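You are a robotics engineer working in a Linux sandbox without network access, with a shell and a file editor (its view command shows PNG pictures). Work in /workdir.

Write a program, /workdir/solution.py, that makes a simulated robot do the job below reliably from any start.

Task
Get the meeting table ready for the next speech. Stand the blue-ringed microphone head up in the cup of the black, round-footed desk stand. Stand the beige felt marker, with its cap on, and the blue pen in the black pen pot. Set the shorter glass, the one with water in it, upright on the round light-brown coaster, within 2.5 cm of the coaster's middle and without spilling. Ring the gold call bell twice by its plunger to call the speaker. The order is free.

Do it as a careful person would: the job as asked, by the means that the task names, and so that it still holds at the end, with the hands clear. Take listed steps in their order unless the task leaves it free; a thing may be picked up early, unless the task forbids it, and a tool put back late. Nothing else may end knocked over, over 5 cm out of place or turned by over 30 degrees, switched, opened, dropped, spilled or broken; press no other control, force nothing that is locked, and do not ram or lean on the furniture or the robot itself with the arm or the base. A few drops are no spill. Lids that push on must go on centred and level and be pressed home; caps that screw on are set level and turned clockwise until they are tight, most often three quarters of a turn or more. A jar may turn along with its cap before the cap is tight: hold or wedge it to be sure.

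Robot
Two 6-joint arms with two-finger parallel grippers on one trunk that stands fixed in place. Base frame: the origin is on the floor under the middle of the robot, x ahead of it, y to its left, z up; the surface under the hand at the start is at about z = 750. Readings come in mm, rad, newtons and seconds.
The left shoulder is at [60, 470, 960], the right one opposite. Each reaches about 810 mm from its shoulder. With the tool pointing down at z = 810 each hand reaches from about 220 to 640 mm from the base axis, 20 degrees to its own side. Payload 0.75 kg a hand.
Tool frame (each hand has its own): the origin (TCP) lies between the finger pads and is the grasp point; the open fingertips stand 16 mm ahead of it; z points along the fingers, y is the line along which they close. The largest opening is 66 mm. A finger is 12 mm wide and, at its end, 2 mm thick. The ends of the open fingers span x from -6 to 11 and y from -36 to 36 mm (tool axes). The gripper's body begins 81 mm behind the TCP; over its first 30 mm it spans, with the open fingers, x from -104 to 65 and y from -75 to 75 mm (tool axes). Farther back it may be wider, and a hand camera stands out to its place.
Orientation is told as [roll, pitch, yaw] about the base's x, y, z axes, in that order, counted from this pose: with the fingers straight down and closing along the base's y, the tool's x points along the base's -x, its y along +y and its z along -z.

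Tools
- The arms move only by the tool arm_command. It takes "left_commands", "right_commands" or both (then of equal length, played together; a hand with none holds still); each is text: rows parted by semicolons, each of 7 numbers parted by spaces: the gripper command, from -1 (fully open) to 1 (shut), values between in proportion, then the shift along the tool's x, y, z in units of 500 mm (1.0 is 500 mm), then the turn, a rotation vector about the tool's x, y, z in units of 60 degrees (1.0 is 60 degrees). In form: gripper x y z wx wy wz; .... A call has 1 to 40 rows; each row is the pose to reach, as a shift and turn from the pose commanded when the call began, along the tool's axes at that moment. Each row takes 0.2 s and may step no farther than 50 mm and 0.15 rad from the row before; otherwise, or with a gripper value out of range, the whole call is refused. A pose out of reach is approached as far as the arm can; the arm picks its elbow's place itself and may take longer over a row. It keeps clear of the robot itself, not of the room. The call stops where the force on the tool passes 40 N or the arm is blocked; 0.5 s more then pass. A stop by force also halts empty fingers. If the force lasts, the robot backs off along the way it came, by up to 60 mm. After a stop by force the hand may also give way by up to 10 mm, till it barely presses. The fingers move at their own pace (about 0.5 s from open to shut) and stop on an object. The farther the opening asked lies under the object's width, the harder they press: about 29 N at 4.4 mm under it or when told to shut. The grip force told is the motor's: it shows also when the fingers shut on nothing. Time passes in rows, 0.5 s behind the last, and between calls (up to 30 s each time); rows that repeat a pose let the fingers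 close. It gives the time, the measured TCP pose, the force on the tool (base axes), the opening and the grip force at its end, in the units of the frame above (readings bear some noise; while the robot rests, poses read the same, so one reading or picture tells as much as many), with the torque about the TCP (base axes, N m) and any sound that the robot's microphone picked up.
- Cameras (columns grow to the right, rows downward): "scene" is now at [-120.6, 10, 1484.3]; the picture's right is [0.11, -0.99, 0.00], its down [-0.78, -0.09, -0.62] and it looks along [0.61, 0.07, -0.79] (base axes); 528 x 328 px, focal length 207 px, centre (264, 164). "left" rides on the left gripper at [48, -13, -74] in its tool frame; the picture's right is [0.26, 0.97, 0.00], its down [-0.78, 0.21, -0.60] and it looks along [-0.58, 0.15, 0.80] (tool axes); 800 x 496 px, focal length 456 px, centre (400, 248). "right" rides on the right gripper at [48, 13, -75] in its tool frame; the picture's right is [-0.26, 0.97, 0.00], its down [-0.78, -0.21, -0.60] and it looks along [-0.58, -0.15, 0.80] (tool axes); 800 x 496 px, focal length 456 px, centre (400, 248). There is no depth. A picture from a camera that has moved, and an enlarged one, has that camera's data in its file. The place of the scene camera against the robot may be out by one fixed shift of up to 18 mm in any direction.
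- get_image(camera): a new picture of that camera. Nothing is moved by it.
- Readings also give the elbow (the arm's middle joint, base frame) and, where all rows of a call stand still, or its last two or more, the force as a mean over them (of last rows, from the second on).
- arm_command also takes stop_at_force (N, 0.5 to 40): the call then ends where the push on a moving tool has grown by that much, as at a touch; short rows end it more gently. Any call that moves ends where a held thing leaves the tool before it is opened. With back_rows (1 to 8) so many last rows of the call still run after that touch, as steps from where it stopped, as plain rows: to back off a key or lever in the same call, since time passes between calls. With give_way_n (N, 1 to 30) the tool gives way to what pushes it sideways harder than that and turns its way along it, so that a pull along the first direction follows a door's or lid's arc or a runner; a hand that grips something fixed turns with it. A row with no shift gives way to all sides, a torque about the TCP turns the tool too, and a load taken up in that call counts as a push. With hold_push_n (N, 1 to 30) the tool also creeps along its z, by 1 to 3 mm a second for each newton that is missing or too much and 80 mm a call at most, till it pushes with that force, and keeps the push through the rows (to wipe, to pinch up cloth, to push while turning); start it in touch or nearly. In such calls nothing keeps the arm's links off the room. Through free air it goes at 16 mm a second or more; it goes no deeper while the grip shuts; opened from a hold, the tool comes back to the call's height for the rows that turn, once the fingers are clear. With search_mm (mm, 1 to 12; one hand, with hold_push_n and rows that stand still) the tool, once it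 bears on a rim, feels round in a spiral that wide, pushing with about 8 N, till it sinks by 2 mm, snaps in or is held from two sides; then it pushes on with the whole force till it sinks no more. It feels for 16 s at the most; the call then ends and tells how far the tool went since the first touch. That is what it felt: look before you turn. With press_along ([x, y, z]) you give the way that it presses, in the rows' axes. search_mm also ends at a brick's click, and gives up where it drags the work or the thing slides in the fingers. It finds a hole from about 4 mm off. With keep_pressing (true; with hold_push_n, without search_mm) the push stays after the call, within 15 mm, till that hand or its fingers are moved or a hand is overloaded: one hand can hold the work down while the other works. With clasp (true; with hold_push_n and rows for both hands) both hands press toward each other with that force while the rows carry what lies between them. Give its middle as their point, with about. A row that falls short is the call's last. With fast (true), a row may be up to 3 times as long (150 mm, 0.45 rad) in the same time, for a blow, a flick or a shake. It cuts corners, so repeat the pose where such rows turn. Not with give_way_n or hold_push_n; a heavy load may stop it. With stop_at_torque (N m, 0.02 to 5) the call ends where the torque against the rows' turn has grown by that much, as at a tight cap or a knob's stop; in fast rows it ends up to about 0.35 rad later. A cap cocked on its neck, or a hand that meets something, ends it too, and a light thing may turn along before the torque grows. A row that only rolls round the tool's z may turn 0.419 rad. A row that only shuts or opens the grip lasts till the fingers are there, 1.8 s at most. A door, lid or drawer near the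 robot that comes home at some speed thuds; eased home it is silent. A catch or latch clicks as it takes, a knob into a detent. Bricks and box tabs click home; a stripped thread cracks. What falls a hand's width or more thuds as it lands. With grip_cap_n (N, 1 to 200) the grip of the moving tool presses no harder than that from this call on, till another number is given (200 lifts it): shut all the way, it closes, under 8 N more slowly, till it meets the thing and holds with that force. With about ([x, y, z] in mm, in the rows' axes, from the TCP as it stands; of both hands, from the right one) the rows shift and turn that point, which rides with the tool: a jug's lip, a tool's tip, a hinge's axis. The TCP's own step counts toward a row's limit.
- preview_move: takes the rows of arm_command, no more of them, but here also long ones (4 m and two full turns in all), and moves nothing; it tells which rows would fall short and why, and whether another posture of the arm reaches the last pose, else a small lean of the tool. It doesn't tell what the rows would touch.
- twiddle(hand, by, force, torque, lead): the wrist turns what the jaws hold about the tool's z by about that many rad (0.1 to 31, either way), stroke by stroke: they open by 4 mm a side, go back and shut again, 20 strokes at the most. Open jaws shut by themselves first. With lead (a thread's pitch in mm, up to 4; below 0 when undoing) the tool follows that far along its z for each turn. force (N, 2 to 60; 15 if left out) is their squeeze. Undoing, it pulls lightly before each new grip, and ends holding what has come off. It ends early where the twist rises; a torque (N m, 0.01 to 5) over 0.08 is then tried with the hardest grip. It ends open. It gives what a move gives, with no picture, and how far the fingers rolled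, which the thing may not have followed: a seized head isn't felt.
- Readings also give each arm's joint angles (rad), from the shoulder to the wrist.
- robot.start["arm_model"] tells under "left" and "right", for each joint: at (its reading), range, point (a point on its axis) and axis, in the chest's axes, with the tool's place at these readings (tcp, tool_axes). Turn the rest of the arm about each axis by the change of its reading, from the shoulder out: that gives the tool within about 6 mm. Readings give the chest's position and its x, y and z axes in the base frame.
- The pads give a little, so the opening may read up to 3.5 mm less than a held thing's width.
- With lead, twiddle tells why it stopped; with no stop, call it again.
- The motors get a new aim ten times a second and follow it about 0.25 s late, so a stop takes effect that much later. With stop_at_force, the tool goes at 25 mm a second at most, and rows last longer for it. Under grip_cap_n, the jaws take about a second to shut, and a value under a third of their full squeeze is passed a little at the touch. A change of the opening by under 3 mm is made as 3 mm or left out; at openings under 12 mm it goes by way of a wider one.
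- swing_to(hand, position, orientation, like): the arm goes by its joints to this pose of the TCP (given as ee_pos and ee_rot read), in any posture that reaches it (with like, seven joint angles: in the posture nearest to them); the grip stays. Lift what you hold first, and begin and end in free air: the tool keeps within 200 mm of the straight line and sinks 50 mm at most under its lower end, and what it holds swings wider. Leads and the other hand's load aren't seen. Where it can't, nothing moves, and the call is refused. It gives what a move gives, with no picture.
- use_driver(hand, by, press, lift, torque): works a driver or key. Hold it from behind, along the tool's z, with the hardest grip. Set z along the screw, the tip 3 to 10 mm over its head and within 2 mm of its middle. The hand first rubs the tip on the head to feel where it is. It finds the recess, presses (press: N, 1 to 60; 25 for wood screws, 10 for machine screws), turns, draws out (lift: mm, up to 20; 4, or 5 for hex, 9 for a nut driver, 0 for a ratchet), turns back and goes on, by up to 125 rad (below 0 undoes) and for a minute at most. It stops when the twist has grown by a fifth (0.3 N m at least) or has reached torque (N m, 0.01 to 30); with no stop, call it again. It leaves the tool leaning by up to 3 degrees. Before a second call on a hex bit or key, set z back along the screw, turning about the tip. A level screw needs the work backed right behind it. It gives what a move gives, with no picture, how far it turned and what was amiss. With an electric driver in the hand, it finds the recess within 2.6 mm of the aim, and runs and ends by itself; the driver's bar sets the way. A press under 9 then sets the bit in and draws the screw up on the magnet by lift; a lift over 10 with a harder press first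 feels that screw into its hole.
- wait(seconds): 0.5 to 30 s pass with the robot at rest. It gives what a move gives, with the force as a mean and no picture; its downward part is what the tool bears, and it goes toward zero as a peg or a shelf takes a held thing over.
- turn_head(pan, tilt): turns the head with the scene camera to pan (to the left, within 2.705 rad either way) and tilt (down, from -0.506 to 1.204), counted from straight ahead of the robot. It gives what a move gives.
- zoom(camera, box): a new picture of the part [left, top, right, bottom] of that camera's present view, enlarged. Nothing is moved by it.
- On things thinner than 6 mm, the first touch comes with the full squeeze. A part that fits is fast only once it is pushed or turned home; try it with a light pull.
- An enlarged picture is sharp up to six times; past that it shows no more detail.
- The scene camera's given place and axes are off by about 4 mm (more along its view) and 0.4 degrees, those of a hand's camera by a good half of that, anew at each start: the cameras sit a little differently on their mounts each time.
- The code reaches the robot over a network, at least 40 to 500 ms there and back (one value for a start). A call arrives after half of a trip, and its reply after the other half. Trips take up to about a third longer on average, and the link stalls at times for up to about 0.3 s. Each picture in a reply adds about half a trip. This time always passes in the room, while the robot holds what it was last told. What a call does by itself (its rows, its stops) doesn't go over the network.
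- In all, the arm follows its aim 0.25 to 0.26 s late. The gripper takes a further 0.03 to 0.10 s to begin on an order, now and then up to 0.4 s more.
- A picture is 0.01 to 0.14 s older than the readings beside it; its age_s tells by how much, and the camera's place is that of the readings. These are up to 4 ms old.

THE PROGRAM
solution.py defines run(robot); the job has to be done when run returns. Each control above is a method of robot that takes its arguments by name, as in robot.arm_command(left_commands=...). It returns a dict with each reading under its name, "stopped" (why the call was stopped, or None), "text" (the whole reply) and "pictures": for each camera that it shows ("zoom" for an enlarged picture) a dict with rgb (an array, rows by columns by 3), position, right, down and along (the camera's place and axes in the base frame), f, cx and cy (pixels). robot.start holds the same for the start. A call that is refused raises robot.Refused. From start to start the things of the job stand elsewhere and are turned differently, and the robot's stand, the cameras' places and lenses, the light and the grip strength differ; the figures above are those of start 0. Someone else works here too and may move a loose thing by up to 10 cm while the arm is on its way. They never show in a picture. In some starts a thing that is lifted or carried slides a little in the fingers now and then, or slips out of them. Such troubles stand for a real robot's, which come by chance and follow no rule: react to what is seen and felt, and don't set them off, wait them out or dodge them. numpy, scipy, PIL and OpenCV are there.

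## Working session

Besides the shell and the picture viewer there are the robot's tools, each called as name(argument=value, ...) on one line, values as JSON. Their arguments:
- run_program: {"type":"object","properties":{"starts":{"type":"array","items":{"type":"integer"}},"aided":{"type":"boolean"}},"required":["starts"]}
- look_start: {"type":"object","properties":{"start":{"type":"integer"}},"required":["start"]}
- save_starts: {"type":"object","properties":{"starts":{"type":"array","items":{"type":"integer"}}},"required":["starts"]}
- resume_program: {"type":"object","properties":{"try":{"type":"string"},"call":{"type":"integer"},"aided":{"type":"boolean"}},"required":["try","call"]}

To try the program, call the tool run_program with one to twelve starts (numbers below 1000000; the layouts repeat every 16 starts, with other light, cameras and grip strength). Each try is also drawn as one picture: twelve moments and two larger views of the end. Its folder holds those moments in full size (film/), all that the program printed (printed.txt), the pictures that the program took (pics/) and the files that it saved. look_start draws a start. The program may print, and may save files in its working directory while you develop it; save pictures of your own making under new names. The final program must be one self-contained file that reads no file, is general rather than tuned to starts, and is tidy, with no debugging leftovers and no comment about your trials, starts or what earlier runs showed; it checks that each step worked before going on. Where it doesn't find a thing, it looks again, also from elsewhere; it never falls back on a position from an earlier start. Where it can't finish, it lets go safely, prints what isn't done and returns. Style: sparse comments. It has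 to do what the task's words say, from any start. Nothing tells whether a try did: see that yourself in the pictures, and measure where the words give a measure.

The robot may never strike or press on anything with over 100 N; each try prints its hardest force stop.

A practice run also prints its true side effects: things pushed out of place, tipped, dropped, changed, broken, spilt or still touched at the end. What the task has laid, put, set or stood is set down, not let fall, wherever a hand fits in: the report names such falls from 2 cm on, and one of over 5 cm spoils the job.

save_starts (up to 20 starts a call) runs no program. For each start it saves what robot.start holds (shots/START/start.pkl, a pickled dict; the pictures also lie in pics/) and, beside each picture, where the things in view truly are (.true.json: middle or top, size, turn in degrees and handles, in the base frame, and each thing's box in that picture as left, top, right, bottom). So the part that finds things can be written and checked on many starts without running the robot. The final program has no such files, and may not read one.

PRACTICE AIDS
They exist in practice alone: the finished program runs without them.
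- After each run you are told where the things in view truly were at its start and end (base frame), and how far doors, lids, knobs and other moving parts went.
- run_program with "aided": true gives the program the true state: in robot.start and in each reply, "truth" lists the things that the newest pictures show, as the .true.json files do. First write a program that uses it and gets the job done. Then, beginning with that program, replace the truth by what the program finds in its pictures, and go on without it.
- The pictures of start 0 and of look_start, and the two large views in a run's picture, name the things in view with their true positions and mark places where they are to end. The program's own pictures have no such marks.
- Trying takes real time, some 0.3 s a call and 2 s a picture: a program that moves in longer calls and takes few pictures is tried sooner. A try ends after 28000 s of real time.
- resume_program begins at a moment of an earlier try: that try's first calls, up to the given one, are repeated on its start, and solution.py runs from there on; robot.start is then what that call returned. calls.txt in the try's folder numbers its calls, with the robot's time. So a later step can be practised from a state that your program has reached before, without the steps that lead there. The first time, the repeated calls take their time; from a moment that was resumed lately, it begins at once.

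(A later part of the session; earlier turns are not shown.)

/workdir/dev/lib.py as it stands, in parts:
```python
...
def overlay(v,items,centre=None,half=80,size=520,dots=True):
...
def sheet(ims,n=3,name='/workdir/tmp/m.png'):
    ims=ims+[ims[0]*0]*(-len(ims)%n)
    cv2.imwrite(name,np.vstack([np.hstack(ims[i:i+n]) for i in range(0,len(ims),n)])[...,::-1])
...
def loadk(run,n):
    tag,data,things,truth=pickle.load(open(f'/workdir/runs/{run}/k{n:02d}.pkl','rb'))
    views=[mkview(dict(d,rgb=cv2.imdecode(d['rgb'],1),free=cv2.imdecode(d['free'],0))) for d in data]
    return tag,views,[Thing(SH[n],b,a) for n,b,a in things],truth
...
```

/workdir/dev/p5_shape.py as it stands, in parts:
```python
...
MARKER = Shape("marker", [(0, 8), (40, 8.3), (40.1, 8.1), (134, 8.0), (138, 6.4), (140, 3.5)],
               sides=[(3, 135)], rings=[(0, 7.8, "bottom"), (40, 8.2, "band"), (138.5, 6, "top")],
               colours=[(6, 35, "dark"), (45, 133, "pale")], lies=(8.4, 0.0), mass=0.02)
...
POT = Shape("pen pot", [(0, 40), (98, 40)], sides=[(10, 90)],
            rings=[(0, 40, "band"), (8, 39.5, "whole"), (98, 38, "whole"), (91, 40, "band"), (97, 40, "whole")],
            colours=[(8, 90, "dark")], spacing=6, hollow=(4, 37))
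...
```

run_program(starts=[36,46,47,48,49,51,52,53,54,55,56,57])

```text
start 36: the program ran to its end; ended at 501 s after 326 calls; force stops 0; side effects: none; picture: runs/025_start36/film.png
truly, at the start (base frame, mm): blue-ringed microphone middle [349.0, -246.0, 770.0], turned 91.0 degrees; cup of the desk stand top [550.0, -230.0, 770.0], turned 0.0 degrees; felt marker middle [511.0, 193.0, 758.0], turned -79.0 degrees; pen pot top [530.0, 70.0, 754.0], turned 0.0 degrees; pen middle [516.0, -90.0, 755.0], turned -138.0 degrees; water glass middle [391.0, -94.0, 810.0], turned 42.0 degrees; coaster middle [420.0, 66.0, 753.0], turned -3.0 degrees; bell plunger middle [650.0, -100.0, 809.0], slid to -0.0 (shut 0.0, open 6.0); blue microphone switch middle [347.0, -257.0, 789.0], slid to -0.0 (shut 0.0, open 10.0); blue microphone's battery cap middle [240.0, -260.0, 764.0], turned 91.0 degrees; mobile phone middle [355.0, 208.0, 755.0], turned 3.0 degrees; phone stopwatch key middle [416.0, 211.0, 761.0], slid to -0.0 (shut 0.0, open 1.0); marker cap middle [454.0, 183.0, 760.0], turned -79.0 degrees; pen pot middle [530.0, 70.0, 799.0], turned 0.0 degrees; microphone desk stand middle [550.0, -230.0, 797.0], turned 0.0 degrees
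truly, at the end (base frame, mm): blue-ringed microphone middle [550.0, -228.0, 898.0], turned 114.0 degrees; cup of the desk stand top [550.0, -230.0, 770.0], turned 0.0 degrees; felt marker middle [543.0, 50.0, 817.0], turned 115.0 degrees; water glass middle [416.0, 65.0, 816.0], turned 65.0 degrees; coaster middle [420.0, 66.0, 753.0], turned -3.0 degrees; bell plunger middle [650.0, -100.0, 809.0], slid to -0.0 (shut 0.0, open 6.0); mobile phone middle [355.0, 208.0, 755.0], turned 3.0 degrees; agenda middle [420.0, -750.0, 750.0], its own corners [[322.0, -833.0, 751.0], [531.0, -815.0, 750.0], [518.0, -667.0, 750.0], [309.0, -685.0, 750.0]], 100% lying open
truly, parts that move: bell plunger slides from 0 (shut) to 6 (open) mm: -0 at the start, -0 to 6 on the way, -0 at the end; blue microphone switch slides from 0 (shut) to 10 (open) mm: -0 at the start, -0 to -0 on the way, -0 at the end; phone stopwatch key slides from 0 (shut) to 1 (open) mm: -0 at the start, -0 to -0 on the way, -0 at the end
The table is ready.

start 46: the program ran to its end; ended at 681 s after 373 calls; force stops 1, the hardest at 40 N; side effects: none; picture: runs/025_start46/film.png
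truly, at the start (base frame, mm): blue-ringed microphone middle [349.0, -296.0, 770.0], turned 91.0 degrees; cup of the desk stand top [550.0, -280.0, 770.0], turned 0.0 degrees; felt marker middle [511.0, 143.0, 758.0], turned -79.0 degrees; pen middle [463.0, -176.0, 755.0], turned 5.0 degrees; water glass middle [485.0, -85.0, 810.0], turned -92.0 degrees; coaster middle [361.0, 24.0, 753.0], turned 132.0 degrees; bell plunger middle [650.0, -150.0, 809.0], slid to -0.0 (shut 0.0, open 6.0); mobile phone middle [355.0, 158.0, 755.0], turned 3.0 degrees; phone stopwatch key middle [416.0, 161.0, 761.0], slid to -0.0 (shut 0.0, open 1.0); marker cap middle [454.0, 133.0, 760.0], turned -79.0 degrees; pen pot middle [530.0, 20.0, 799.0], turned 0.0 degrees; microphone desk stand middle [550.0, -280.0, 797.0], turned 0.0 degrees; blue microphone's battery cap middle [240.0, -310.0, 764.0], turned 91.0 degrees; call bell middle [650.0, -150.0, 773.0], turned 0.0 degrees; wooden gavel middle [646.0, 80.0, 786.0], turned 0.0 degrees; sound block middle [720.0, 78.0, 764.0], turned 0.0 degrees
truly, at the end (base frame, mm): blue-ringed microphone middle [552.0, -280.0, 898.0], turned 118.0 degrees; cup of the desk stand top [550.0, -280.0, 770.0], turned 0.0 degrees; felt marker middle [531.0, 41.0, 816.0], turned 76.0 degrees; pen pot top [530.0, 21.0, 754.0], turned 0.0 degrees; pen middle [537.0, -5.0, 825.0], turned -60.0 degrees; water glass middle [361.0, 22.0, 816.0], turned -92.0 degrees; coaster middle [361.0, 24.0, 753.0], turned 132.0 degrees; bell plunger middle [651.0, -150.0, 809.0], slid to -0.0 (shut 0.0, open 6.0); mobile phone middle [355.0, 158.0, 755.0], turned 3.0 degrees; microphone desk stand middle [550.0, -280.0, 797.0], turned 0.0 degrees
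truly, parts that move: bell plunger slides from 0 (shut) to 6 (open) mm: -0 at the start, -0 to 6 on the way, -0 at the end; phone stopwatch key slides from 0 (shut) to 1 (open) mm: -0 at the start, -0 to -0 on the way, -0 at the end; blue microphone switch slides from 0 (shut) to 10 (open) mm: -0 at the start, -0 to -0 on the way, -0 at the end; speech length dial turns from 0 (shut) to 180 (open) degrees: 0 at the start, 0 to 0 on the way, 0 at the end
pen: the right arm was stopped in row 1 (right hand): the force on the tool passed its limit at 40 N (the readings are from after the stop); th
The table is ready.

start 47: the program ran to its end; ended at 583 s after 330 calls; force stops 0; side effects: none; picture: runs/025_start47/film.png
truly, at the start (base frame, mm): blue-ringed microphone middle [349.0, -246.0, 770.0], turned 91.0 degrees; cup of the desk stand top [550.0, -230.0, 770.0], turned 0.0 degrees; felt marker middle [511.0, 193.0, 758.0], turned -79.0 degrees; pen pot top [530.0, 70.0, 754.0], turned 0.0 degrees; pen middle [487.0, -87.0, 755.0], turned 114.0 degrees; water glass middle [369.0, -72.0, 810.0], turned 42.0 degrees; coaster middle [375.0, 90.0, 753.0], turned 90.0 degrees; bell plunger middle [650.0, -100.0, 809.0], slid to -0.0 (shut 0.0, open 6.0); blue microphone's battery cap middle [240.0, -260.0, 764.0], turned 91.0 degrees; mobile phone middle [355.0, 208.0, 755.0], turned 3.0 degrees; phone stopwatch key middle [416.0, 211.0, 761.0], slid to -0.0 (shut 0.0, open 1.0); microphone desk stand middle [550.0, -230.0, 797.0], turned 0.0 degrees; marker cap middle [454.0, 183.0, 760.0], turned -79.0 degrees; pen pot middle [530.0, 70.0, 799.0], turned 0.0 degrees
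truly, at the end (base frame, mm): blue-ringed microphone middle [552.0, -230.0, 898.0], turned 116.0 degrees; cup of the desk stand top [550.0, -230.0, 770.0], turned 0.0 degrees; felt marker middle [542.0, 50.0, 817.0], turned 80.0 degrees; pen pot top [530.0, 70.0, 754.0], turned 0.0 degrees; pen middle [542.0, 94.0, 824.0], turned -122.0 degrees; water glass middle [375.0, 89.0, 816.0], turned 42.0 degrees; coaster middle [375.0, 90.0, 753.0], turned 90.0 degrees; mobile phone middle [355.0, 208.0, 755.0], turned 3.0 degrees; agenda middle [420.0, -750.0, 750.0], its own corners [[322.0, -833.0, 751.0], [531.0, -815.0, 750.0], [518.0, -667.0, 750.0], [309.0, -685.0, 750.0]], 100% lying open
truly, parts that move: bell plunger slides from 0 (shut) to 6 (open) mm: -0 at the start, -0 to 6 on the way, -0 at the end; phone stopwatch key slides from 0 (shut) to 1 (open) mm: -0 at the start, -0 to -0 on the way, -0 at the end; blue microphone switch slides from 0 (shut) to 10 (open) mm: -0 at the start, -0 to -0 on the way, -0 at the end
The table is ready.

start 48: the program ran to its end; ended at 603 s after 327 calls; force stops 0; side effects: none; picture: runs/025_start48/film.png
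truly, at the start (base frame, mm): blue-ringed microphone middle [349.0, -246.0, 770.0], turned 91.0 degrees; cup of the desk stand top [550.0, -230.0, 770.0], turned 0.0 degrees; felt marker middle [511.0, 193.0, 758.0], turned -79.0 degrees; pen pot top [530.0, 70.0, 754.0], turned 0.0 degrees; pen middle [490.0, -121.0, 755.0], turned 177.0 degrees; water glass middle [348.0, -73.0, 810.0], turned 121.0 degrees; coaster middle [392.0, 102.0, 753.0], turned 3.0 degrees; bell plunger middle [650.0, -100.0, 809.0], slid to -0.0 (shut 0.0, open 6.0); blue microphone switch middle [347.0, -257.0, 789.0], slid to -0.0 (shut 0.0, open 10.0); blue microphone's battery cap middle [240.0, -260.0, 764.0], turned 91.0 degrees; microphone desk stand middle [550.0, -230.0, 797.0], turned 0.0 degrees; mobile phone middle [355.0, 208.0, 755.0], turned 3.0 degrees; phone stopwatch key middle [416.0, 211.0, 761.0], slid to -0.0 (shut 0.0, open 1.0); marker cap middle [454.0, 183.0, 760.0], turned -79.0 degrees; pen pot middle [530.0, 70.0, 799.0], turned 0.0 degrees; call bell middle [650.0, -100.0, 773.0], turned 0.0 degrees
truly, at the end (base frame, mm): blue-ringed microphone middle [551.0, -230.0, 898.0], turned 127.0 degrees; cup of the desk stand top [550.0, -230.0, 770.0], turned 0.0 degrees; felt marker middle [520.0, 89.0, 816.0], turned 109.0 degrees; pen middle [531.0, 42.0, 824.0], turned -93.0 degrees; water glass middle [392.0, 101.0, 816.0], turned 121.0 degrees; coaster middle [393.0, 101.0, 753.0], turned 3.0 degrees; mobile phone middle [355.0, 208.0, 755.0], turned 3.0 degrees; marker cap middle [512.0, 100.0, 872.0], turned 109.0 degrees; agenda middle [420.0, -750.0, 750.0], its own corners [[322.0, -833.0, 751.0], [531.0, -815.0, 750.0], [518.0, -667.0, 750.0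], [309.0, -685.0, 750.0]], 100% lying open
truly, parts that move: bell plunger slides from 0 (shut) to 6 (open) mm: -0 at the start, -0 to 6 on the way, -0 at the end; blue microphone switch slides from 0 (shut) to 10 (open) mm: -0 at the start, -0 to -0 on the way, -0 at the end; phone stopwatch key slides from 0 (shut) to 1 (open) mm: -0 at the start, -0 to -0 on the way, -0 at the end; speech length dial turns from 0 (shut) to 180 (open) degrees: 0 at the start, 0 to 0 on the way, 0 at the end
The table is ready.

start 49: the program ran to its end; ended at 520 s after 334 calls; force stops 0; side effects: none; picture: runs/025_start49/film.png
truly, at the start (base frame, mm): blue-ringed microphone middle [349.0, -246.0, 770.0], turned 91.0 degrees; cup of the desk stand top [550.0, -230.0, 770.0], turned 0.0 degrees; felt marker middle [511.0, 193.0, 758.0], turned -79.0 degrees; pen pot top [530.0, 70.0, 754.0], turned 0.0 degrees; pen middle [528.0, -53.0, 755.0], turned 122.0 degrees; water glass middle [355.0, -117.0, 810.0], turned -134.0 degrees; coaster middle [338.0, 5.0, 753.0], turned 81.0 degrees; bell plunger middle [650.0, -100.0, 809.0], slid to -0.0 (shut 0.0, open 6.0); mobile phone middle [355.0, 208.0, 755.0], turned 3.0 degrees; phone stopwatch key middle [416.0, 211.0, 761.0], slid to -0.0 (shut 0.0, open 1.0); blue microphone switch middle [347.0, -257.0, 789.0], slid to -0.0 (shut 0.0, open 10.0); marker cap middle [454.0, 183.0, 760.0], turned -79.0 degrees; pen pot middle [530.0, 70.0, 799.0], turned 0.0 degrees; blue microphone's battery cap middle [240.0, -260.0, 764.0], turned 91.0 degrees; microphone desk stand middle [550.0, -230.0, 797.0], turned 0.0 degrees; wooden gavel middle [646.0, 130.0, 786.0], turned 0.0 degrees
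truly, at the end (base frame, mm): blue-ringed microphone middle [552.0, -229.0, 898.0], turned 117.0 degrees; cup of the desk stand top [550.0, -230.0, 770.0], turned 0.0 degrees; felt marker middle [530.0, 47.0, 817.0], turned 106.0 degrees; pen pot top [530.0, 70.0, 754.0], turned 0.0 degrees; pen middle [552.0, 83.0, 824.0], turned -158.0 degrees; water glass middle [337.0, 7.0, 816.0], turned -133.0 degrees; coaster middle [338.0, 5.0, 753.0], turned 81.0 degrees; mobile phone middle [355.0, 208.0, 755.0], turned 3.0 degrees; agenda middle [420.0, -750.0, 750.0], its own corners [[322.0, -833.0, 751.0], [531.0, -815.0, 750.0], [518.0, -667.0, 750.0], [309.0, -685.0, 750.0]], 100% lying open; microphone desk stand middle [550.0, -230.0, 798.0], turned 0.0 degrees
truly, parts that move: bell plunger slides from 0 (shut) to 6 (open) mm: -0 at the start, -0 to -0 on the way, -0 at the end; phone stopwatch key slides from 0 (shut) to 1 (open) mm: -0 at the start, -0 to -0 on the way, -0 at the end; blue microphone switch slides from 0 (shut) to 10 (open) mm: -0 at the start, -0 to -0 on the way, -0 at the end; speech length dial turns from 0 (shut) to 180 (open) degrees: 0 at the start, 0 to 0 on the way, 0 at the end
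The table is ready.

start 51: the program ran to its end; ended at 729 s after 438 calls; force stops 0; side effects: none; picture: runs/025_start51/film.png
truly, at the start (base frame, mm): blue-ringed microphone middle [349.0, -296.0, 770.0], turned 91.0 degrees; cup of the desk stand top [550.0, -280.0, 770.0], turned 0.0 degrees; felt marker middle [511.0, 143.0, 758.0], turned -79.0 degrees; pen pot top [530.0, 20.0, 754.0], turned 0.0 degrees; pen middle [546.0, -143.0, 755.0], turned 128.0 degrees; water glass middle [332.0, -81.0, 810.0], turned 88.0 degrees; coaster middle [391.0, 33.0, 753.0], turned -113.0 degrees; bell plunger middle [650.0, -150.0, 809.0], slid to -0.0 (shut 0.0, open 6.0); mobile phone middle [355.0, 158.0, 755.0], turned 3.0 degrees; phone stopwatch key middle [416.0, 161.0, 761.0], slid to -0.0 (shut 0.0, open 1.0); marker cap middle [454.0, 133.0, 760.0], turned -79.0 degrees; pen pot middle [530.0, 20.0, 799.0], turned 0.0 degrees; blue microphone switch middle [347.0, -307.0, 789.0], slid to -0.0 (shut 0.0, open 10.0); blue microphone's battery cap middle [240.0, -310.0, 764.0], turned 91.0 degrees; microphone desk stand middle [550.0, -280.0, 797.0], turned 0.0 degrees; wooden gavel middle [646.0, 80.0, 786.0], turned 0.0 degrees
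truly, at the end (base frame, mm): blue-ringed microphone middle [551.0, -280.0, 898.0], turned 116.0 degrees; cup of the desk stand top [550.0, -280.0, 770.0], turned 0.0 degrees; felt marker middle [531.0, 41.0, 832.0], turned 43.0 degrees; pen middle [543.0, -5.0, 824.0], turned -61.0 degrees; water glass middle [394.0, 30.0, 816.0], turned 92.0 degrees; coaster middle [391.0, 33.0, 753.0], turned -113.0 degrees; mobile phone middle [359.0, 156.0, 755.0], turned 2.0 degrees; microphone desk stand middle [550.0, -280.0, 798.0], turned 0.0 degrees
truly, parts that move: bell plunger slides from 0 (shut) to 6 (open) mm: -0 at the start, -0 to 6 on the way, -0 at the end; phone stopwatch key slides from 0 (shut) to 1 (open) mm: -0 at the start, -0 to -0 on the way, -0 at the end; blue microphone switch slides from 0 (shut) to 10 (open) mm: -0 at the start, -0 to -0 on the way, -0 at the end; speech length dial turns from 0 (shut) to 180 (open) degrees: 0 at the start, 0 to 0 on the way, 0 at the end
pen: the right arm was stopped (right hand): the held thing left the tool; the commanded pose is now the measured one
marker: the left arm was stopped in row 12 (left hand): the held thing left the tool; the commanded pose is now the measured one
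marker: the fingers were held up before the marker
The table is ready.

start 52: the program ran to its end; ended at 528 s after 336 calls; force stops 0; side effects: none; picture: runs/025_start52/film.png
truly, at the start (base frame, mm): blue-ringed microphone middle [349.0, -246.0, 770.0], turned 91.0 degrees; cup of the desk stand top [550.0, -230.0, 770.0], turned 0.0 degrees; felt marker middle [511.0, 193.0, 758.0], turned -79.0 degrees; pen pot top [530.0, 70.0, 754.0], turned 0.0 degrees; pen middle [516.0, -90.0, 755.0], turned -138.0 degrees; water glass middle [391.0, -94.0, 810.0], turned 42.0 degrees; coaster middle [420.0, 66.0, 753.0], turned -3.0 degrees; bell plunger middle [650.0, -100.0, 809.0], slid to -0.0 (shut 0.0, open 6.0); blue microphone switch middle [347.0, -257.0, 789.0], slid to -0.0 (shut 0.0, open 10.0); blue microphone's battery cap middle [240.0, -260.0, 764.0], turned 91.0 degrees; mobile phone middle [355.0, 208.0, 755.0], turned 3.0 degrees; microphone desk stand middle [550.0, -230.0, 797.0], turned 0.0 degrees; phone stopwatch key middle [416.0, 211.0, 761.0], slid to -0.0 (shut 0.0, open 1.0); marker cap middle [454.0, 183.0, 760.0], turned -79.0 degrees; pen pot middle [530.0, 70.0, 799.0], turned 0.0 degrees; call bell middle [650.0, -100.0, 773.0], turned 0.0 degrees
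truly, at the end (base frame, mm): blue-ringed microphone middle [551.0, -230.0, 898.0], turned 116.0 degrees; cup of the desk stand top [550.0, -230.0, 770.0], turned 0.0 degrees; water glass middle [421.0, 67.0, 816.0], turned 63.0 degrees; coaster middle [420.0, 66.0, 753.0], turned -3.0 degrees; bell plunger middle [650.0, -100.0, 809.0], slid to -0.0 (shut 0.0, open 6.0); mobile phone middle [355.0, 208.0, 755.0], turned 3.0 degrees; agenda middle [420.0, -750.0, 750.0], its own corners [[322.0, -833.0, 751.0], [531.0, -815.0, 750.0], [518.0, -667.0, 750.0], [309.0, -685.0, 750.0]], 100% lying open
truly, parts that move: bell plunger slides from 0 (shut) to 6 (open) mm: -0 at the start, -0 to 6 on the way, -0 at the end; blue microphone switch slides from 0 (shut) to 10 (open) mm: -0 at the start, -0 to -0 on the way, -0 at the end; phone stopwatch key slides from 0 (shut) to 1 (open) mm: -0 at the start, -0 to -0 on the way, -0 at the end
The table is ready.

start 53: the program ran to its end; ended at 577 s after 349 calls; force stops 0; side effects: none; picture: runs/025_start53/film.png
truly, at the start (base frame, mm): blue-ringed microphone middle [349.0, -246.0, 770.0], turned 91.0 degrees; cup of the desk stand top [550.0, -230.0, 770.0], turned 0.0 degrees; felt marker middle [511.0, 193.0, 758.0], turned -79.0 degrees; pen pot top [530.0, 70.0, 754.0], turned 0.0 degrees; pen middle [555.0, -65.0, 755.0], turned 82.0 degrees; water glass middle [343.0, -127.0, 810.0], turned 104.0 degrees; coaster middle [419.0, 34.0, 753.0], turned 90.0 degrees; bell plunger middle [650.0, -100.0, 809.0], slid to -0.0 (shut 0.0, open 6.0); blue microphone switch middle [347.0, -257.0, 789.0], slid to -0.0 (shut 0.0, open 10.0); mobile phone middle [355.0, 208.0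, 755.0], turned 3.0 degrees; phone stopwatch key middle [416.0, 211.0, 761.0], slid to -0.0 (shut 0.0, open 1.0); blue microphone's battery cap middle [240.0, -260.0, 764.0], turned 91.0 degrees; marker cap middle [454.0, 183.0, 760.0], turned -79.0 degrees; pen pot middle [530.0, 70.0, 799.0], turned 0.0 degrees; microphone desk stand middle [550.0, -230.0, 797.0], turned 0.0 degrees; call bell middle [650.0, -100.0, 773.0], turned 0.0 degrees
truly, at the end (base frame, mm): blue-ringed microphone middle [552.0, -230.0, 898.0], turned 127.0 degrees; cup of the desk stand top [550.0, -230.0, 770.0], turned 0.0 degrees; pen middle [542.0, 94.0, 824.0], turned -122.0 degrees; water glass middle [422.0, 35.0, 816.0], turned 103.0 degrees; coaster middle [419.0, 34.0, 753.0], turned 90.0 degrees; mobile phone middle [354.0, 208.0, 755.0], turned 3.0 degrees; agenda middle [420.0, -750.0, 750.0], its own corners [[322.0, -833.0, 751.0], [531.0, -815.0, 750.0], [518.0, -667.0, 750.0], [309.0, -685.0, 750.0]], 100% lying open
truly, parts that move: bell plunger slides from 0 (shut) to 6 (open) mm: -0 at the start, -0 to 6 on the way, -0 at the end; blue microphone switch slides from 0 (shut) to 10 (open) mm: -0 at the start, -0 to -0 on the way, -0 at the end; phone stopwatch key slides from 0 (shut) to 1 (open) mm: -0 at the start, -0 to -0 on the way, -0 at the end
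marker: the left arm was stopped in row 8 (left hand): the held thing left the tool; the commanded pose is now the measured one
The table is ready.

start 54: the program ran to its end; ended at 631 s after 330 calls; force stops 0; side effects: none; picture: runs/025_start54/film.png
truly, at the start (base frame, mm): blue-ringed microphone middle [399.0, -296.0, 770.0], turned 91.0 degrees; cup of the desk stand top [600.0, -280.0, 770.0], turned 0.0 degrees; felt marker middle [561.0, 143.0, 758.0], turned -79.0 degrees; pen pot top [580.0, 20.0, 754.0], turned 0.0 degrees; pen middle [595.0, -70.0, 755.0], turned -180.0 degrees; water glass middle [355.0, -100.0, 810.0], turned -2.0 degrees; coaster middle [439.0, 20.0, 753.0], turned -105.0 degrees; bell plunger middle [700.0, -150.0, 809.0], slid to -0.0 (shut 0.0, open 6.0); blue microphone switch middle [397.0, -307.0, 789.0], slid to -0.0 (shut 0.0, open 10.0); blue microphone's battery cap middle [290.0, -310.0, 764.0], turned 91.0 degrees; mobile phone middle [405.0, 158.0, 755.0], turned 3.0 degrees; phone stopwatch key middle [466.0, 161.0, 761.0], slid to -0.0 (shut 0.0, open 1.0); marker cap middle [504.0, 133.0, 760.0], turned -79.0 degrees; microphone desk stand middle [600.0, -280.0, 797.0], turned 0.0 degrees; pen pot middle [580.0, 20.0, 799.0], turned 0.0 degrees
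truly, at the end (base frame, mm): blue-ringed microphone middle [601.0, -279.0, 898.0], turned 107.0 degrees; cup of the desk stand top [600.0, -280.0, 770.0], turned 0.0 degrees; felt marker middle [581.0, 42.0, 816.0], turned 88.0 degrees; pen middle [568.0, -3.0, 823.0], turned -115.0 degrees; water glass middle [443.0, 18.0, 816.0], turned 0.0 degrees; coaster middle [440.0, 20.0, 753.0], turned -105.0 degrees; bell plunger middle [700.0, -150.0, 809.0], slid to -0.0 (shut 0.0, open 6.0); mobile phone middle [405.0, 158.0, 755.0], turned 3.0 degrees
truly, parts that move: bell plunger slides from 0 (shut) to 6 (open) mm: -0 at the start, -0 to 6 on the way, -0 at the end; blue microphone switch slides from 0 (shut) to 10 (open) mm: -0 at the start, -0 to -0 on the way, -0 at the end; phone stopwatch key slides from 0 (shut) to 1 (open) mm: -0 at the start, -0 to -0 on the way, -0 at the end
The table is ready.

start 55: the program ran to its end; ended at 530 s after 339 calls; force stops 0; side effects: none; picture: runs/025_start55/film.png
truly, at the start (base frame, mm): blue-ringed microphone middle [349.0, -296.0, 770.0], turned 91.0 degrees; cup of the desk stand top [550.0, -280.0, 770.0], turned 0.0 degrees; felt marker middle [511.0, 143.0, 758.0], turned -79.0 degrees; pen pot top [530.0, 20.0, 754.0], turned 0.0 degrees; pen middle [501.0, -143.0, 755.0], turned -10.0 degrees; water glass middle [340.0, -173.0, 810.0], turned 51.0 degrees; coaster middle [386.0, -18.0, 753.0], turned 170.0 degrees; bell plunger middle [650.0, -150.0, 809.0], slid to -0.0 (shut 0.0, open 6.0); mobile phone middle [355.0, 158.0, 755.0], turned 3.0 degrees; phone stopwatch key middle [416.0, 161.0, 761.0], slid to -0.0 (shut 0.0, open 1.0); marker cap middle [454.0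, 133.0, 760.0], turned -79.0 degrees; pen pot middle [530.0, 20.0, 799.0], turned 0.0 degrees; blue microphone switch middle [347.0, -307.0, 789.0], slid to -0.0 (shut 0.0, open 10.0); blue microphone's battery cap middle [240.0, -310.0, 764.0], turned 91.0 degrees; microphone desk stand middle [550.0, -280.0, 797.0], turned 0.0 degrees; wooden gavel middle [646.0, 80.0, 786.0], turned 0.0 degrees
truly, at the end (base frame, mm): blue-ringed microphone middle [552.0, -280.0, 898.0], turned 118.0 degrees; cup of the desk stand top [550.0, -280.0, 770.0], turned 0.0 degrees; felt marker middle [520.0, 36.0, 816.0], turned 97.0 degrees; pen pot top [530.0, 20.0, 754.0], turned 0.0 degrees; water glass middle [386.0, -16.0, 816.0], turned 50.0 degrees; coaster middle [386.0, -18.0, 753.0], turned 170.0 degrees; bell plunger middle [650.0, -150.0, 809.0], slid to -0.0 (shut 0.0, open 6.0); mobile phone middle [355.0, 158.0, 755.0], turned 3.0 degrees; microphone desk stand middle [550.0, -280.0, 797.0], turned 0.0 degrees
truly, parts that move: bell plunger slides from 0 (shut) to 6 (open) mm: -0 at the start, -0 to 6 on the way, -0 at the end; phone stopwatch key slides from 0 (shut) to 1 (open) mm: -0 at the start, -0 to -0 on the way, -0 at the end; blue microphone switch slides from 0 (shut) to 10 (open) mm: -0 at the start, -0 to -0 on the way, -0 at the end; speech length dial turns from 0 (shut) to 180 (open) degrees: 0 at the start, 0 to 0 on the way, 0 at the end
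The table is ready.

start 56: the program ran to its end; ended at 528 s after 342 calls; force stops 0; side effects: none; picture: runs/025_start56/film.png
truly, at the start (base frame, mm): blue-ringed microphone middle [349.0, -246.0, 770.0], turned 91.0 degrees; cup of the desk stand top [550.0, -230.0, 770.0], turned 0.0 degrees; felt marker middle [511.0, 193.0, 758.0], turned -79.0 degrees; pen pot top [530.0, 70.0, 754.0], turned 0.0 degrees; pen middle [520.0, -122.0, 755.0], turned -171.0 degrees; water glass middle [334.0, -125.0, 810.0], turned -92.0 degrees; coaster middle [361.0, 54.0, 753.0], turned -58.0 degrees; bell plunger middle [650.0, -100.0, 809.0], slid to -0.0 (shut 0.0, open 6.0); blue microphone switch middle [347.0, -257.0, 789.0], slid to -0.0 (shut 0.0, open 10.0); mobile phone middle [355.0, 208.0, 755.0], turned 3.0 degrees; phone stopwatch key middle [416.0, 211.0, 761.0], slid to -0.0 (shut 0.0, open 1.0); marker cap middle [454.0, 183.0, 760.0], turned -79.0 degrees; pen pot middle [530.0, 70.0, 799.0], turned 0.0 degrees; blue microphone's battery cap middle [240.0, -260.0, 764.0], turned 91.0 degrees; microphone desk stand middle [550.0, -230.0, 797.0], turned 0.0 degrees; call bell middle [650.0, -100.0, 773.0], turned 0.0 degrees
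truly, at the end (base frame, mm): blue-ringed microphone middle [550.0, -230.0, 898.0], turned 127.0 degrees; cup of the desk stand top [550.0, -230.0, 770.0], turned 0.0 degrees; felt marker middle [521.0, 86.0, 816.0], turned 107.0 degrees; pen pot top [530.0, 70.0, 754.0], turned 0.0 degrees; pen middle [558.0, 70.0, 823.0], turned -3.0 degrees; water glass middle [364.0, 53.0, 816.0], turned -99.0 degrees; coaster middle [361.0, 54.0, 753.0], turned -58.0 degrees; mobile phone middle [355.0, 208.0, 755.0], turned 3.0 degrees; agenda middle [420.0, -750.0, 750.0], its own corners [[322.0, -833.0, 751.0], [531.0, -815.0, 750.0], [518.0, -667.0, 750.0], [309.0, -685.0, 750.0]], 100% lying open; marker cap middle [520.0, 87.0, 874.0], turned 107.0 degrees
truly, parts that move: bell plunger slides from 0 (shut) to 6 (open) mm: -0 at the start, -0 to 6 on the way, -0 at the end; blue microphone switch slides from 0 (shut) to 10 (open) mm: -0 at the start, -0 to -0 on the way, -0 at the end; phone stopwatch key slides from 0 (shut) to 1 (open) mm: -0 at the start, -0 to -0 on the way, -0 at the end; speech length dial turns from 0 (shut) to 180 (open) degrees: 0 at the start, 0 to 0 on the way, 0 at the end
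The table is ready.

start 57: the program ran to its end; ended at 537 s after 342 calls; force stops 0; side effects: none; picture: runs/025_start57/film.png
truly, at the start (base frame, mm): blue-ringed microphone middle [349.0, -246.0, 770.0], turned 91.0 degrees; cup of the desk stand top [550.0, -230.0, 770.0], turned 0.0 degrees; felt marker middle [511.0, 193.0, 758.0], turned -79.0 degrees; pen pot top [530.0, 70.0, 754.0], turned 0.0 degrees; pen middle [459.0, -88.0, 755.0], turned -17.0 degrees; water glass middle [313.0, -85.0, 810.0], turned -47.0 degrees; coaster middle [330.0, 52.0, 753.0], turned 144.0 degrees; bell plunger middle [650.0, -100.0, 809.0], slid to -0.0 (shut 0.0, open 6.0); mobile phone middle [355.0, 208.0, 755.0], turned 3.0 degrees; pen pot middle [530.0, 70.0, 799.0], turned 0.0 degrees; phone stopwatch key middle [416.0, 211.0, 761.0], slid to -0.0 (shut 0.0, open 1.0); blue microphone switch middle [347.0, -257.0, 789.0], slid to -0.0 (shut 0.0, open 10.0); marker cap middle [454.0, 183.0, 760.0], turned -79.0 degrees; blue microphone's battery cap middle [240.0, -260.0, 764.0], turned 91.0 degrees; microphone desk stand middle [550.0, -230.0, 797.0], turned 0.0 degrees; wooden gavel middle [646.0, 130.0, 786.0], turned 0.0 degrees
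truly, at the end (base frame, mm): blue-ringed microphone middle [551.0, -230.0, 898.0], turned 127.0 degrees; cup of the desk stand top [550.0, -230.0, 770.0], turned 0.0 degrees; pen middle [532.0, 46.0, 823.0], turned 95.0 degrees; water glass middle [332.0, 50.0, 816.0], turned -46.0 degrees; coaster middle [331.0, 51.0, 753.0], turned 144.0 degrees; bell plunger middle [650.0, -100.0, 809.0], slid to -0.0 (shut 0.0, open 6.0); mobile phone middle [355.0, 208.0, 755.0], turned 3.0 degrees; marker cap middle [512.0, 100.0, 873.0], turned 109.0 degrees; agenda middle [420.0, -750.0, 750.0], its own corners [[322.0, -833.0, 751.0], [531.0, -815.0, 750.0], [518.0, -667.0, 750.0], [309.0, -685.0, 750.0]], 100% lying open; microphone desk stand middle [550.0, -230.0, 798.0], turned 0.0 degrees
truly, parts that move: bell plunger slides from 0 (shut) to 6 (open) mm: -0 at the start, -0 to 6 on the way, -0 at the end; phone stopwatch key slides from 0 (shut) to 1 (open) mm: -0 at the start, -0 to -0 on the way, -0 at the end; blue microphone switch slides from 0 (shut) to 10 (open) mm: -0 at the start, -0 to -0 on the way, -0 at the end; speech length dial turns from 0 (shut) to 180 (open) degrees: 0 at the start, 0 to 0 on the way, 0 at the end
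The table is ready.
```

```bash
cd /workdir && for s in 36 46 47 48 49 51 52 53 54 55 56 57; do echo "== $s clicks: $(grep -c 'heard: click' runs/025_start$s/out.txt) other: $(grep 'heard:' runs/025_start$s/out.txt | grep -v 'heard: click$' | tr -s ' ' | tr '\n' ';')"; grep -E 'press ' runs/025_start$s/out.txt | cut -c1-100| tr -s ' ' | tr '\n' ';'; echo; done; grep -v -E 'locate|kept' runs/025_start46/out.txt | cut -c1-170 | grep -B14 -A22 STOPPED
```

```text
== 36 clicks: 2 other: 
 161 c74 83s press 10 [ 1.2 1.2 -5.3] ['click']; 165 c75 85s press 13 [ 1.9 1. -6.2] ['click']; 181 c80 94s press 10 [ 1.6 1. -6.2] ['click'];
== 46 clicks: 2 other:  807 c149 285s heard: thud;
 181 c76 103s press 10 [ 0.6 0.3 -5.2] ['click']; 184 c77 105s press 13 [ 2.1 2.2 -5.4] ['click']; 187 c78 107s press 16 [ 2.2 1.7 -7.2] ['click']; 199 c83 118s press 10 [ 1.2 1.3 -4.7] ['click']; 202 c84 120s press 13 [ 2.1 1.2 -5.9] ['click'];
== 47 clicks: 2 other: 
 179 c75 99s press 10 [ 2. 1.2 -2.7] []; 183 c76 101s press 13 [ 1.6 0.5 -5.8] ['click']; 195 c80 109s press 10 [ 0.5 0.8 -4.2] ['click']; 198 c81 111s press 13 [ 2.3 2.3 -4.1] ['click']; 202 c82 113s press 16 [ 3. 2.7 -5.8] ['click'];
== 48 clicks: 2 other: 
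 192 c75 105s press 10 [ 1.8 1.1 -4.6] ['click']; 196 c76 107s press 13 [ 1.6 2. -6.4] ['click']; 207 c79 114s press 10 [ 2.3 0.4 -4.1] ['click']; 211 c80 116s press 13 [ 1.3 2.4 -6.4] ['click'];
== 49 clicks: 2 other: 
 185 c79 90s press 10 [ 0.8 0.4 -4.9] ['click']; 189 c80 92s press 13 [ 2.5 1.5 -5.3] ['click']; 191 c81 94s press 16 [ 3.3 1.2 -7. ] ['click']; 200 c84 100s press 10 [ 1. -0.2 -5.1] ['click']; 203 c85 102s press 13 [ 2.9 2.2 -5.2] ['click']; 205 c86 103s press 16 [ 3.1 2. -6.6] ['click'];
== 51 clicks: 2 other:  540 c113 170s heard: thud; 720 c142 237s heard: thud;
 172 c76 85s press 10 [ 0.8 0.6 -5.8] ['click']; 185 c80 93s press 10 [ 3.1 2.2 -4.5] ['click']; 188 c81 95s press 13 [ 2.5 1.5 -7. ] ['click'];
== 52 clicks: 2 other: 
 165 c74 84s press 10 [ 1. -0.5 -6.2] ['click']; 176 c77 90s press 10 [ 0.9 1.3 -6.2] ['click'];
== 53 clicks: 2 other: 
 168 c75 86s press 10 [ 0.5 1.3 -7. ] ['click']; 179 c79 93s press 10 [ 0.3 0.3 -6.1] ['click'];
== 54 clicks: 2 other: 
 207 c76 114s press 10 [ 1. 0.9 -6.7] ['click']; 220 c80 124s press 10 [ 2.6 2.5 -2.7] []; 223 c81 126s press 13 [ 0.9 1.3 -7.5] ['click'];
== 55 clicks: 2 other: 
 177 c77 88s press 10 [ 1.6 1.2 -3.6] []; 181 c78 90s press 13 [ 1.8 1.2 -5.3] []; 185 c79 91s press 16 [ 1.7 1.4 -8.3] ['click']; 194 c82 98s press 10 [ 0.6 1. -5.8] ['click'];
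== 56 clicks: 2 other: 
 174 c79 90s press 10 [ 1.4 1.7 -4.4] ['click']; 178 c80 91s press 13 [ 2.7 2.6 -4.5] ['click']; 181 c81 93s press 16 [ 2.5 2.2 -6.1] ['click']; 198 c88 106s press 10 [ 2.1 1.5 -4.1] ['click']; 202 c89 108s press 13 [ 0.9 0.9 -6. ] ['click'];
== 57 clicks: 2 other: 
 163 c74 84s press 10 [ 2.8 2. -2.9] []; 167 c75 86s press 13 [ 3. 2.3 -5.2] ['click']; 171 c76 88s press 16 [ 2. 1.9 -6.4] ['click']; 180 c79 94s press 10 [ 1.1 1.6 -3.1] []; 183 c80 96s press 13 [ 2.2 0.2 -4.7] ['click']; 186 c81 97s press 16 [ 2.7 1.1 -6.3] ['click'];
 157 c69    88s confirm bell [ 0.1 -0.   0. ] 0.42 0.99 (array([ 0.1, -0.1,  0. ]), 0.42)
 171 c73    95s confirm bell [ 0. -0.  0.] 0.4 1.05 (array([-0., -0.,  0.]), 0.4)
 181 c76   103s     heard: click
 181 c76   103s press 10 [ 0.6  0.3 -5.2] ['click']
 184 c77   105s press 13 [ 2.1  2.2 -5.4] ['click']
 187 c78   107s press 16 [ 2.2  1.7 -7.2] ['click']
 199 c83   118s     heard: click
 199 c83   118s press 10 [ 1.2  1.3 -4.7] ['click']
 202 c84   120s press 13 [ 2.1  1.2 -5.9] ['click']
 402 c97   129s urgency pen 2.5 1.5
 441 c97   129s plan pen right 2.47 [ 51.  32. 119. -90.  27. 131.] [ 0.6  0.1 -0.8]
 491 c102  169s confirm pen [-0.2 -0.1  0. ] 0.4 0.79 (array([-0.2, -0.2,  0. ]), 0.4)
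 504 c105  175s confirm pen [-0.  -0.3  0. ] 0.49 0.88 (array([-0. , -0.3,  0. ]), 0.49)
 531 c113  194s at grip [-2.  -0.7  2.3]
 533 c114  195s     STOPPED arm_command stopped in row 1 (right hand): the force on the tool passed its limit at 40 N (the readings are from after the stop); the commande
 535 c115  196s SETBACK the right arm was stopped in row 1 (right hand): the force on the tool passed its limit at 40 N (the readings are from after the stop); th
 615 c127  205s urgency marker 1.8 2.3
 654 c127  205s plan marker left 1.81 [ 53.  41.  93. -47.  36. -89.] [ 0.5  0.1 -0.9]
 721 c132  244s confirm marker [-0.9  0.4  0. ] 0.49 1.02 (array([-1. ,  0.4,  0. ]), 0.49)
 735 c135  251s confirm marker [0.2 0.1 0. ] 0.38 0.56 (array([0.1, 0.1, 0. ]), 0.38)
 759 c140  265s at grip [1.6 0.5 0.2]
 761 c141  266s gripped 16.0 [-1.   0.5  0.1]
 778 c143  273s route 135 2.0 [  23.   42.   83.   79.   56. -123.] [524.   50.7 870.1] [-0.  -0.9 -0.4]
 807 c149  285s     heard: thud
 825 c154  289s held marker moved [ 0.6  0.6 16.8] 0.5114282791102599 scores 0.36 0.3 1.11
 827 c154  289s confirm pen pot [-0.1 -0.4  0. ] 0.45 1.68 (array([-0.1, -0.5,  0. ]), 0.45)
 843 c156  298s lower 90 [ 0.   0.6 -1.2] 16.0
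 846 c157  300s lower 83 [-0.2  0.3 -3. ] 16.0
 850 c158  302s lower 69 [-0.7 -0.4 -1.2] 16.0
 855 c159  305s lower 30 [-0.   0.1 -0.8] 16.0
 860 c160  307s lower 8 [ 2.1 -1.7  9.1] 16.0
 871 c163  307s confirm pen pot [ 0. -0.  0.] 0.44 1.44 (array([ 0., -0.,  0.]), 0.44)
 925 c183  331s plan water glass right 0.85 [ 54.  42.  89. -71.  40. 111.] [ 0.8  0.  -0.6]
 946 c188  348s confirm water glass [-1.1 -0.1  0. ] 0.36 0.58 (array([-1.8,  0.1,  0. ]), 0.36)
 958 c191  354s confirm water glass [ 0.8 -0.4  0. ] 0.28 0.91 (array([ 6.2, -0.2,  0. ]), 0.3)
 978 c196  368s at grip [ 0.  -1.4 -0.9]
 982 c197  370s gripped 59.4 [0.5 1.  0.6]
```

```bash
cd /workdir && cat > dev/t_end.py <<'E'
exec(open('/workdir/dev/lib.py').read())
ims=[]
for run in sys.argv[1:]:
    k=len(glob.glob(f'/workdir/runs/{run}/k*.pkl'))
    tag,views,things,_=loadk(run,k)
    pot=[t for t in things if t.shape is POT][0]
    im=overlay(views[0],[],centre=pot.base+[-40,-90,70],half=230,size=480,dots=False)
    cv2.putText(im,f'{run} {tag}',(4,16),0,.55,(255,255,0),1,cv2.LINE_AA);ims.append(im)
sheet(ims,3)
E
python dev/t_end.py 025_start36 025_start51 025_start52 025_start53 025_start55 025_start57
```

```text
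(no output)
```

View /workdir/tmp/m.png

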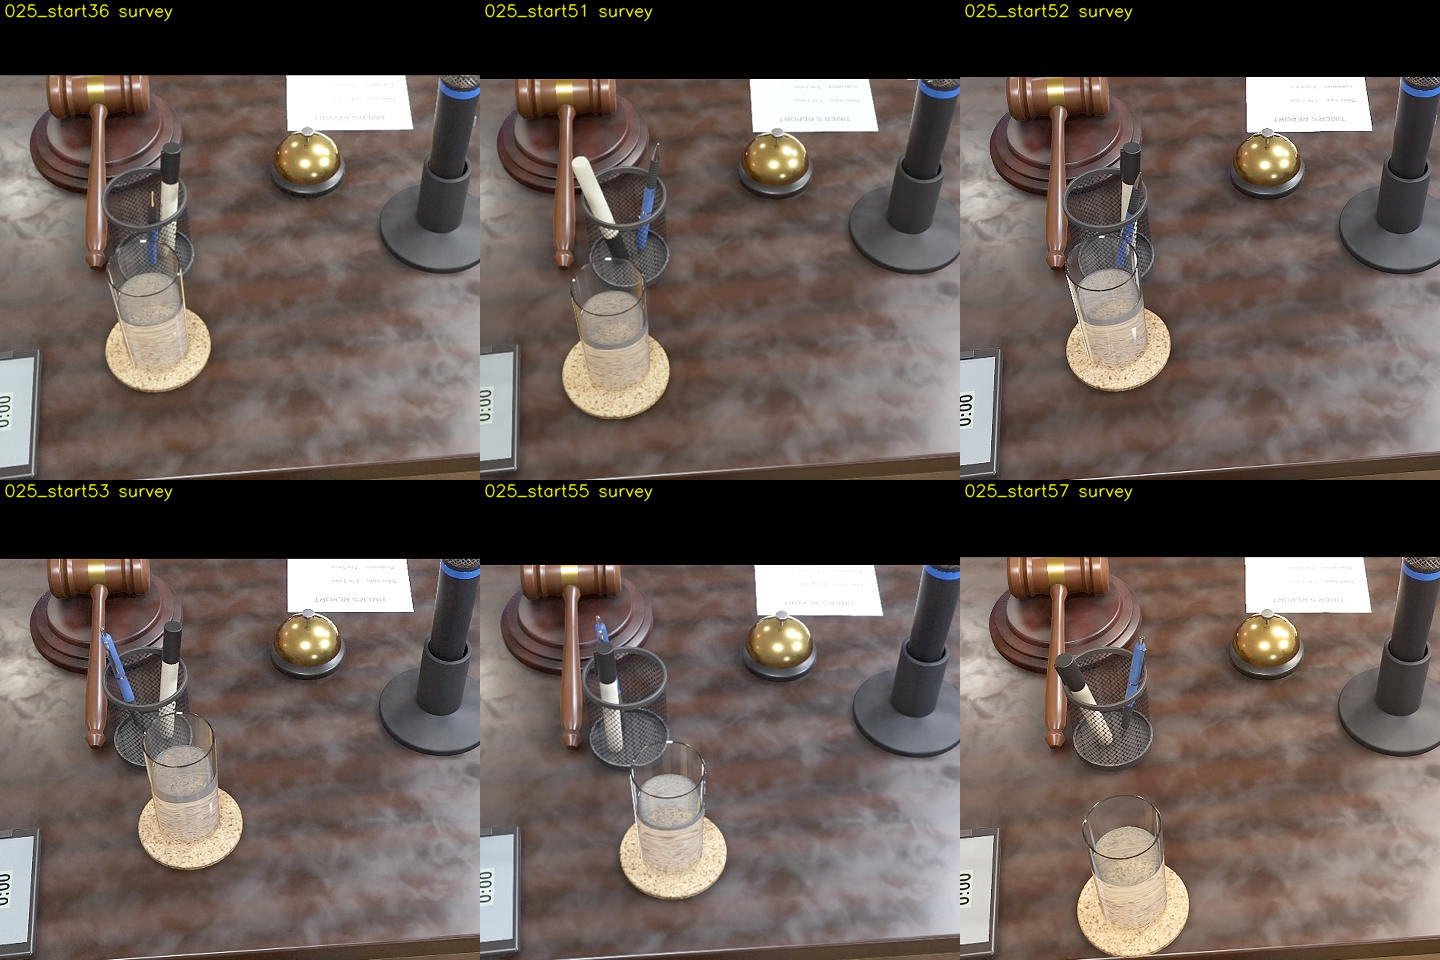

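```bash
cd /workdir && sed -n '140,166p' runs/025_start46/calls.txt | tr '\n' ';'; echo; grep -E 'kept' runs/025_start46/out.txt | cut -c1-60 | tr -s ' ' | tr '\n' ';'; sed -n '/c141 /,/c183 /p' runs/025_start46/out.txt | cut -c1-200
```

```text
140 264.8 s arm_command;141 266.4 s arm_command;142 269.4 s arm_command;143 273.2 s arm_command;144 275.3 s swing_to;145 277.3 s swing_to;146 279.4 s swing_to;147 280.6 s swing_to;148 283.4 s arm_command;149 285.3 s arm_command;150 288.0 s swing_to;151 289.2 s arm_command;152 289.5 s get_image;153 290.6 s zoom;154 291.1 s zoom;155 295.9 s arm_command;156 297.9 s arm_command;157 299.7 s arm_command;158 301.8 s arm_command;159 304.8 s arm_command;160 307.2 s arm_command;161 307.4 s get_image;162 308.4 s zoom;163 308.8 s zoom;164 310.9 s arm_command;165 312.5 s arm_command;166 315.1 s arm_command;
 137 c64 72s kept 1 survey; 157 c69 88s kept 2 confirm bell; 171 c73 95s kept 3 confirm bell; 276 c97 129s kept 4 survey; 491 c102 169s kept 5 confirm pen; 504 c105 175s kept 6 confirm pen; 577 c127 205s kept 7 survey; 722 c132 244s kept 8 confirm marker; 735 c135 251s kept 9 confirm marker; 825 c154 289s kept 10 held marker; 827 c154 289s kept 11 confirm pen pot; 871 c163 307s kept 12 confirm pen pot; 894 c171 320s kept 13 placed; 924 c183 331s kept 14 survey; 946 c188 348s kept 15 confirm water glass; 958 c191 354s kept 16 confirm water glass;1042 c210 393s kept 17 confirm coaster;1087 c224 417s kept 18 placed;1120 c235 425s kept 19 survey;1197 c252 468s kept 20 confirm pen;1207 c255 474s kept 21 confirm pen;1279 c276 511s kept 22 held pen;1280 c276 511s kept 23 confirm pen pot;1332 c288 535s kept 24 confirm pen pot;1361 c296 549s kept 25 placed;1397 c309 563s kept 26 survey;1421 c314 579s kept 27 confirm microphone;1433 c317 586s kept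 28 confirm microphone;1504 c334 618s kept 29 held microphone;1505 c334 618s kept 30 confirm desk stand;1525 c338 625s kept 31 held microphone;1526 c338 625s kept 32 confirm desk stand;1581 c350 648s kept 33 confirm desk stand;1606 c358 662s kept 34 placed;1634 c373 676s kept 35 survey; 761 c141  266s gripped 16.0 [-1.   0.5  0.1]
 778 c143  273s route 135 2.0 [  23.   42.   83.   79.   56. -123.] [524.   50.7 870.1] [-0.  -0.9 -0.4]
 807 c149  285s     heard: thud
 825 c154  289s held marker moved [ 0.6  0.6 16.8] 0.5114282791102599 scores 0.36 0.3 1.11
 825 c154  289s   kept 10 held marker
 827 c154  289s confirm pen pot [-0.1 -0.4  0. ] 0.45 1.68 (array([-0.1, -0.5,  0. ]), 0.45)
 827 c154  289s   kept 11 confirm pen pot
 843 c156  298s lower 90 [ 0.   0.6 -1.2] 16.0
 846 c157  300s lower 83 [-0.2  0.3 -3. ] 16.0
 850 c158  302s lower 69 [-0.7 -0.4 -1.2] 16.0
 855 c159  305s lower 30 [-0.   0.1 -0.8] 16.0
 860 c160  307s lower 8 [ 2.1 -1.7  9.1] 16.0
 871 c163  307s confirm pen pot [ 0. -0.  0.] 0.44 1.44 (array([ 0., -0.,  0.]), 0.44)
 871 c163  307s   kept 12 confirm pen pot
 894 c171  320s locate marker 0.24 [(array([521.6, 112.7, 758.4]), 0.06), (array([522.6,  56.8, 891.5]), 0.34)]
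 894 c171  320s   kept 13 placed
 918 c183  331s locate pen pot 0.42 [(array([523.8,  16.2, 750. ]), 0.42), (array([523.8,  16.1, 750. ]), 0.42)]
```

```bash
cd /workdir && python -c "
exec(open('dev/lib.py').read())
ims=[]
for k in (9,10,12,13,14,35):
    tag,views,things,_=loadk('025_start46',k)
    for v in views:
        im=overlay(v,[(t.shape,t.base,t.axis) for t in things if t.shape is MARKER],centre=np.array([525,40,870.]) if k>9 else np.array([511,143,760.]),half=150,size=420,dots=k==10)
        cv2.putText(im,f'{k} {tag}',(4,16),0,.55,(255,255,0),1,cv2.LINE_AA);ims.append(im)
sheet(ims,4)
"
```

```text
(no output)
```

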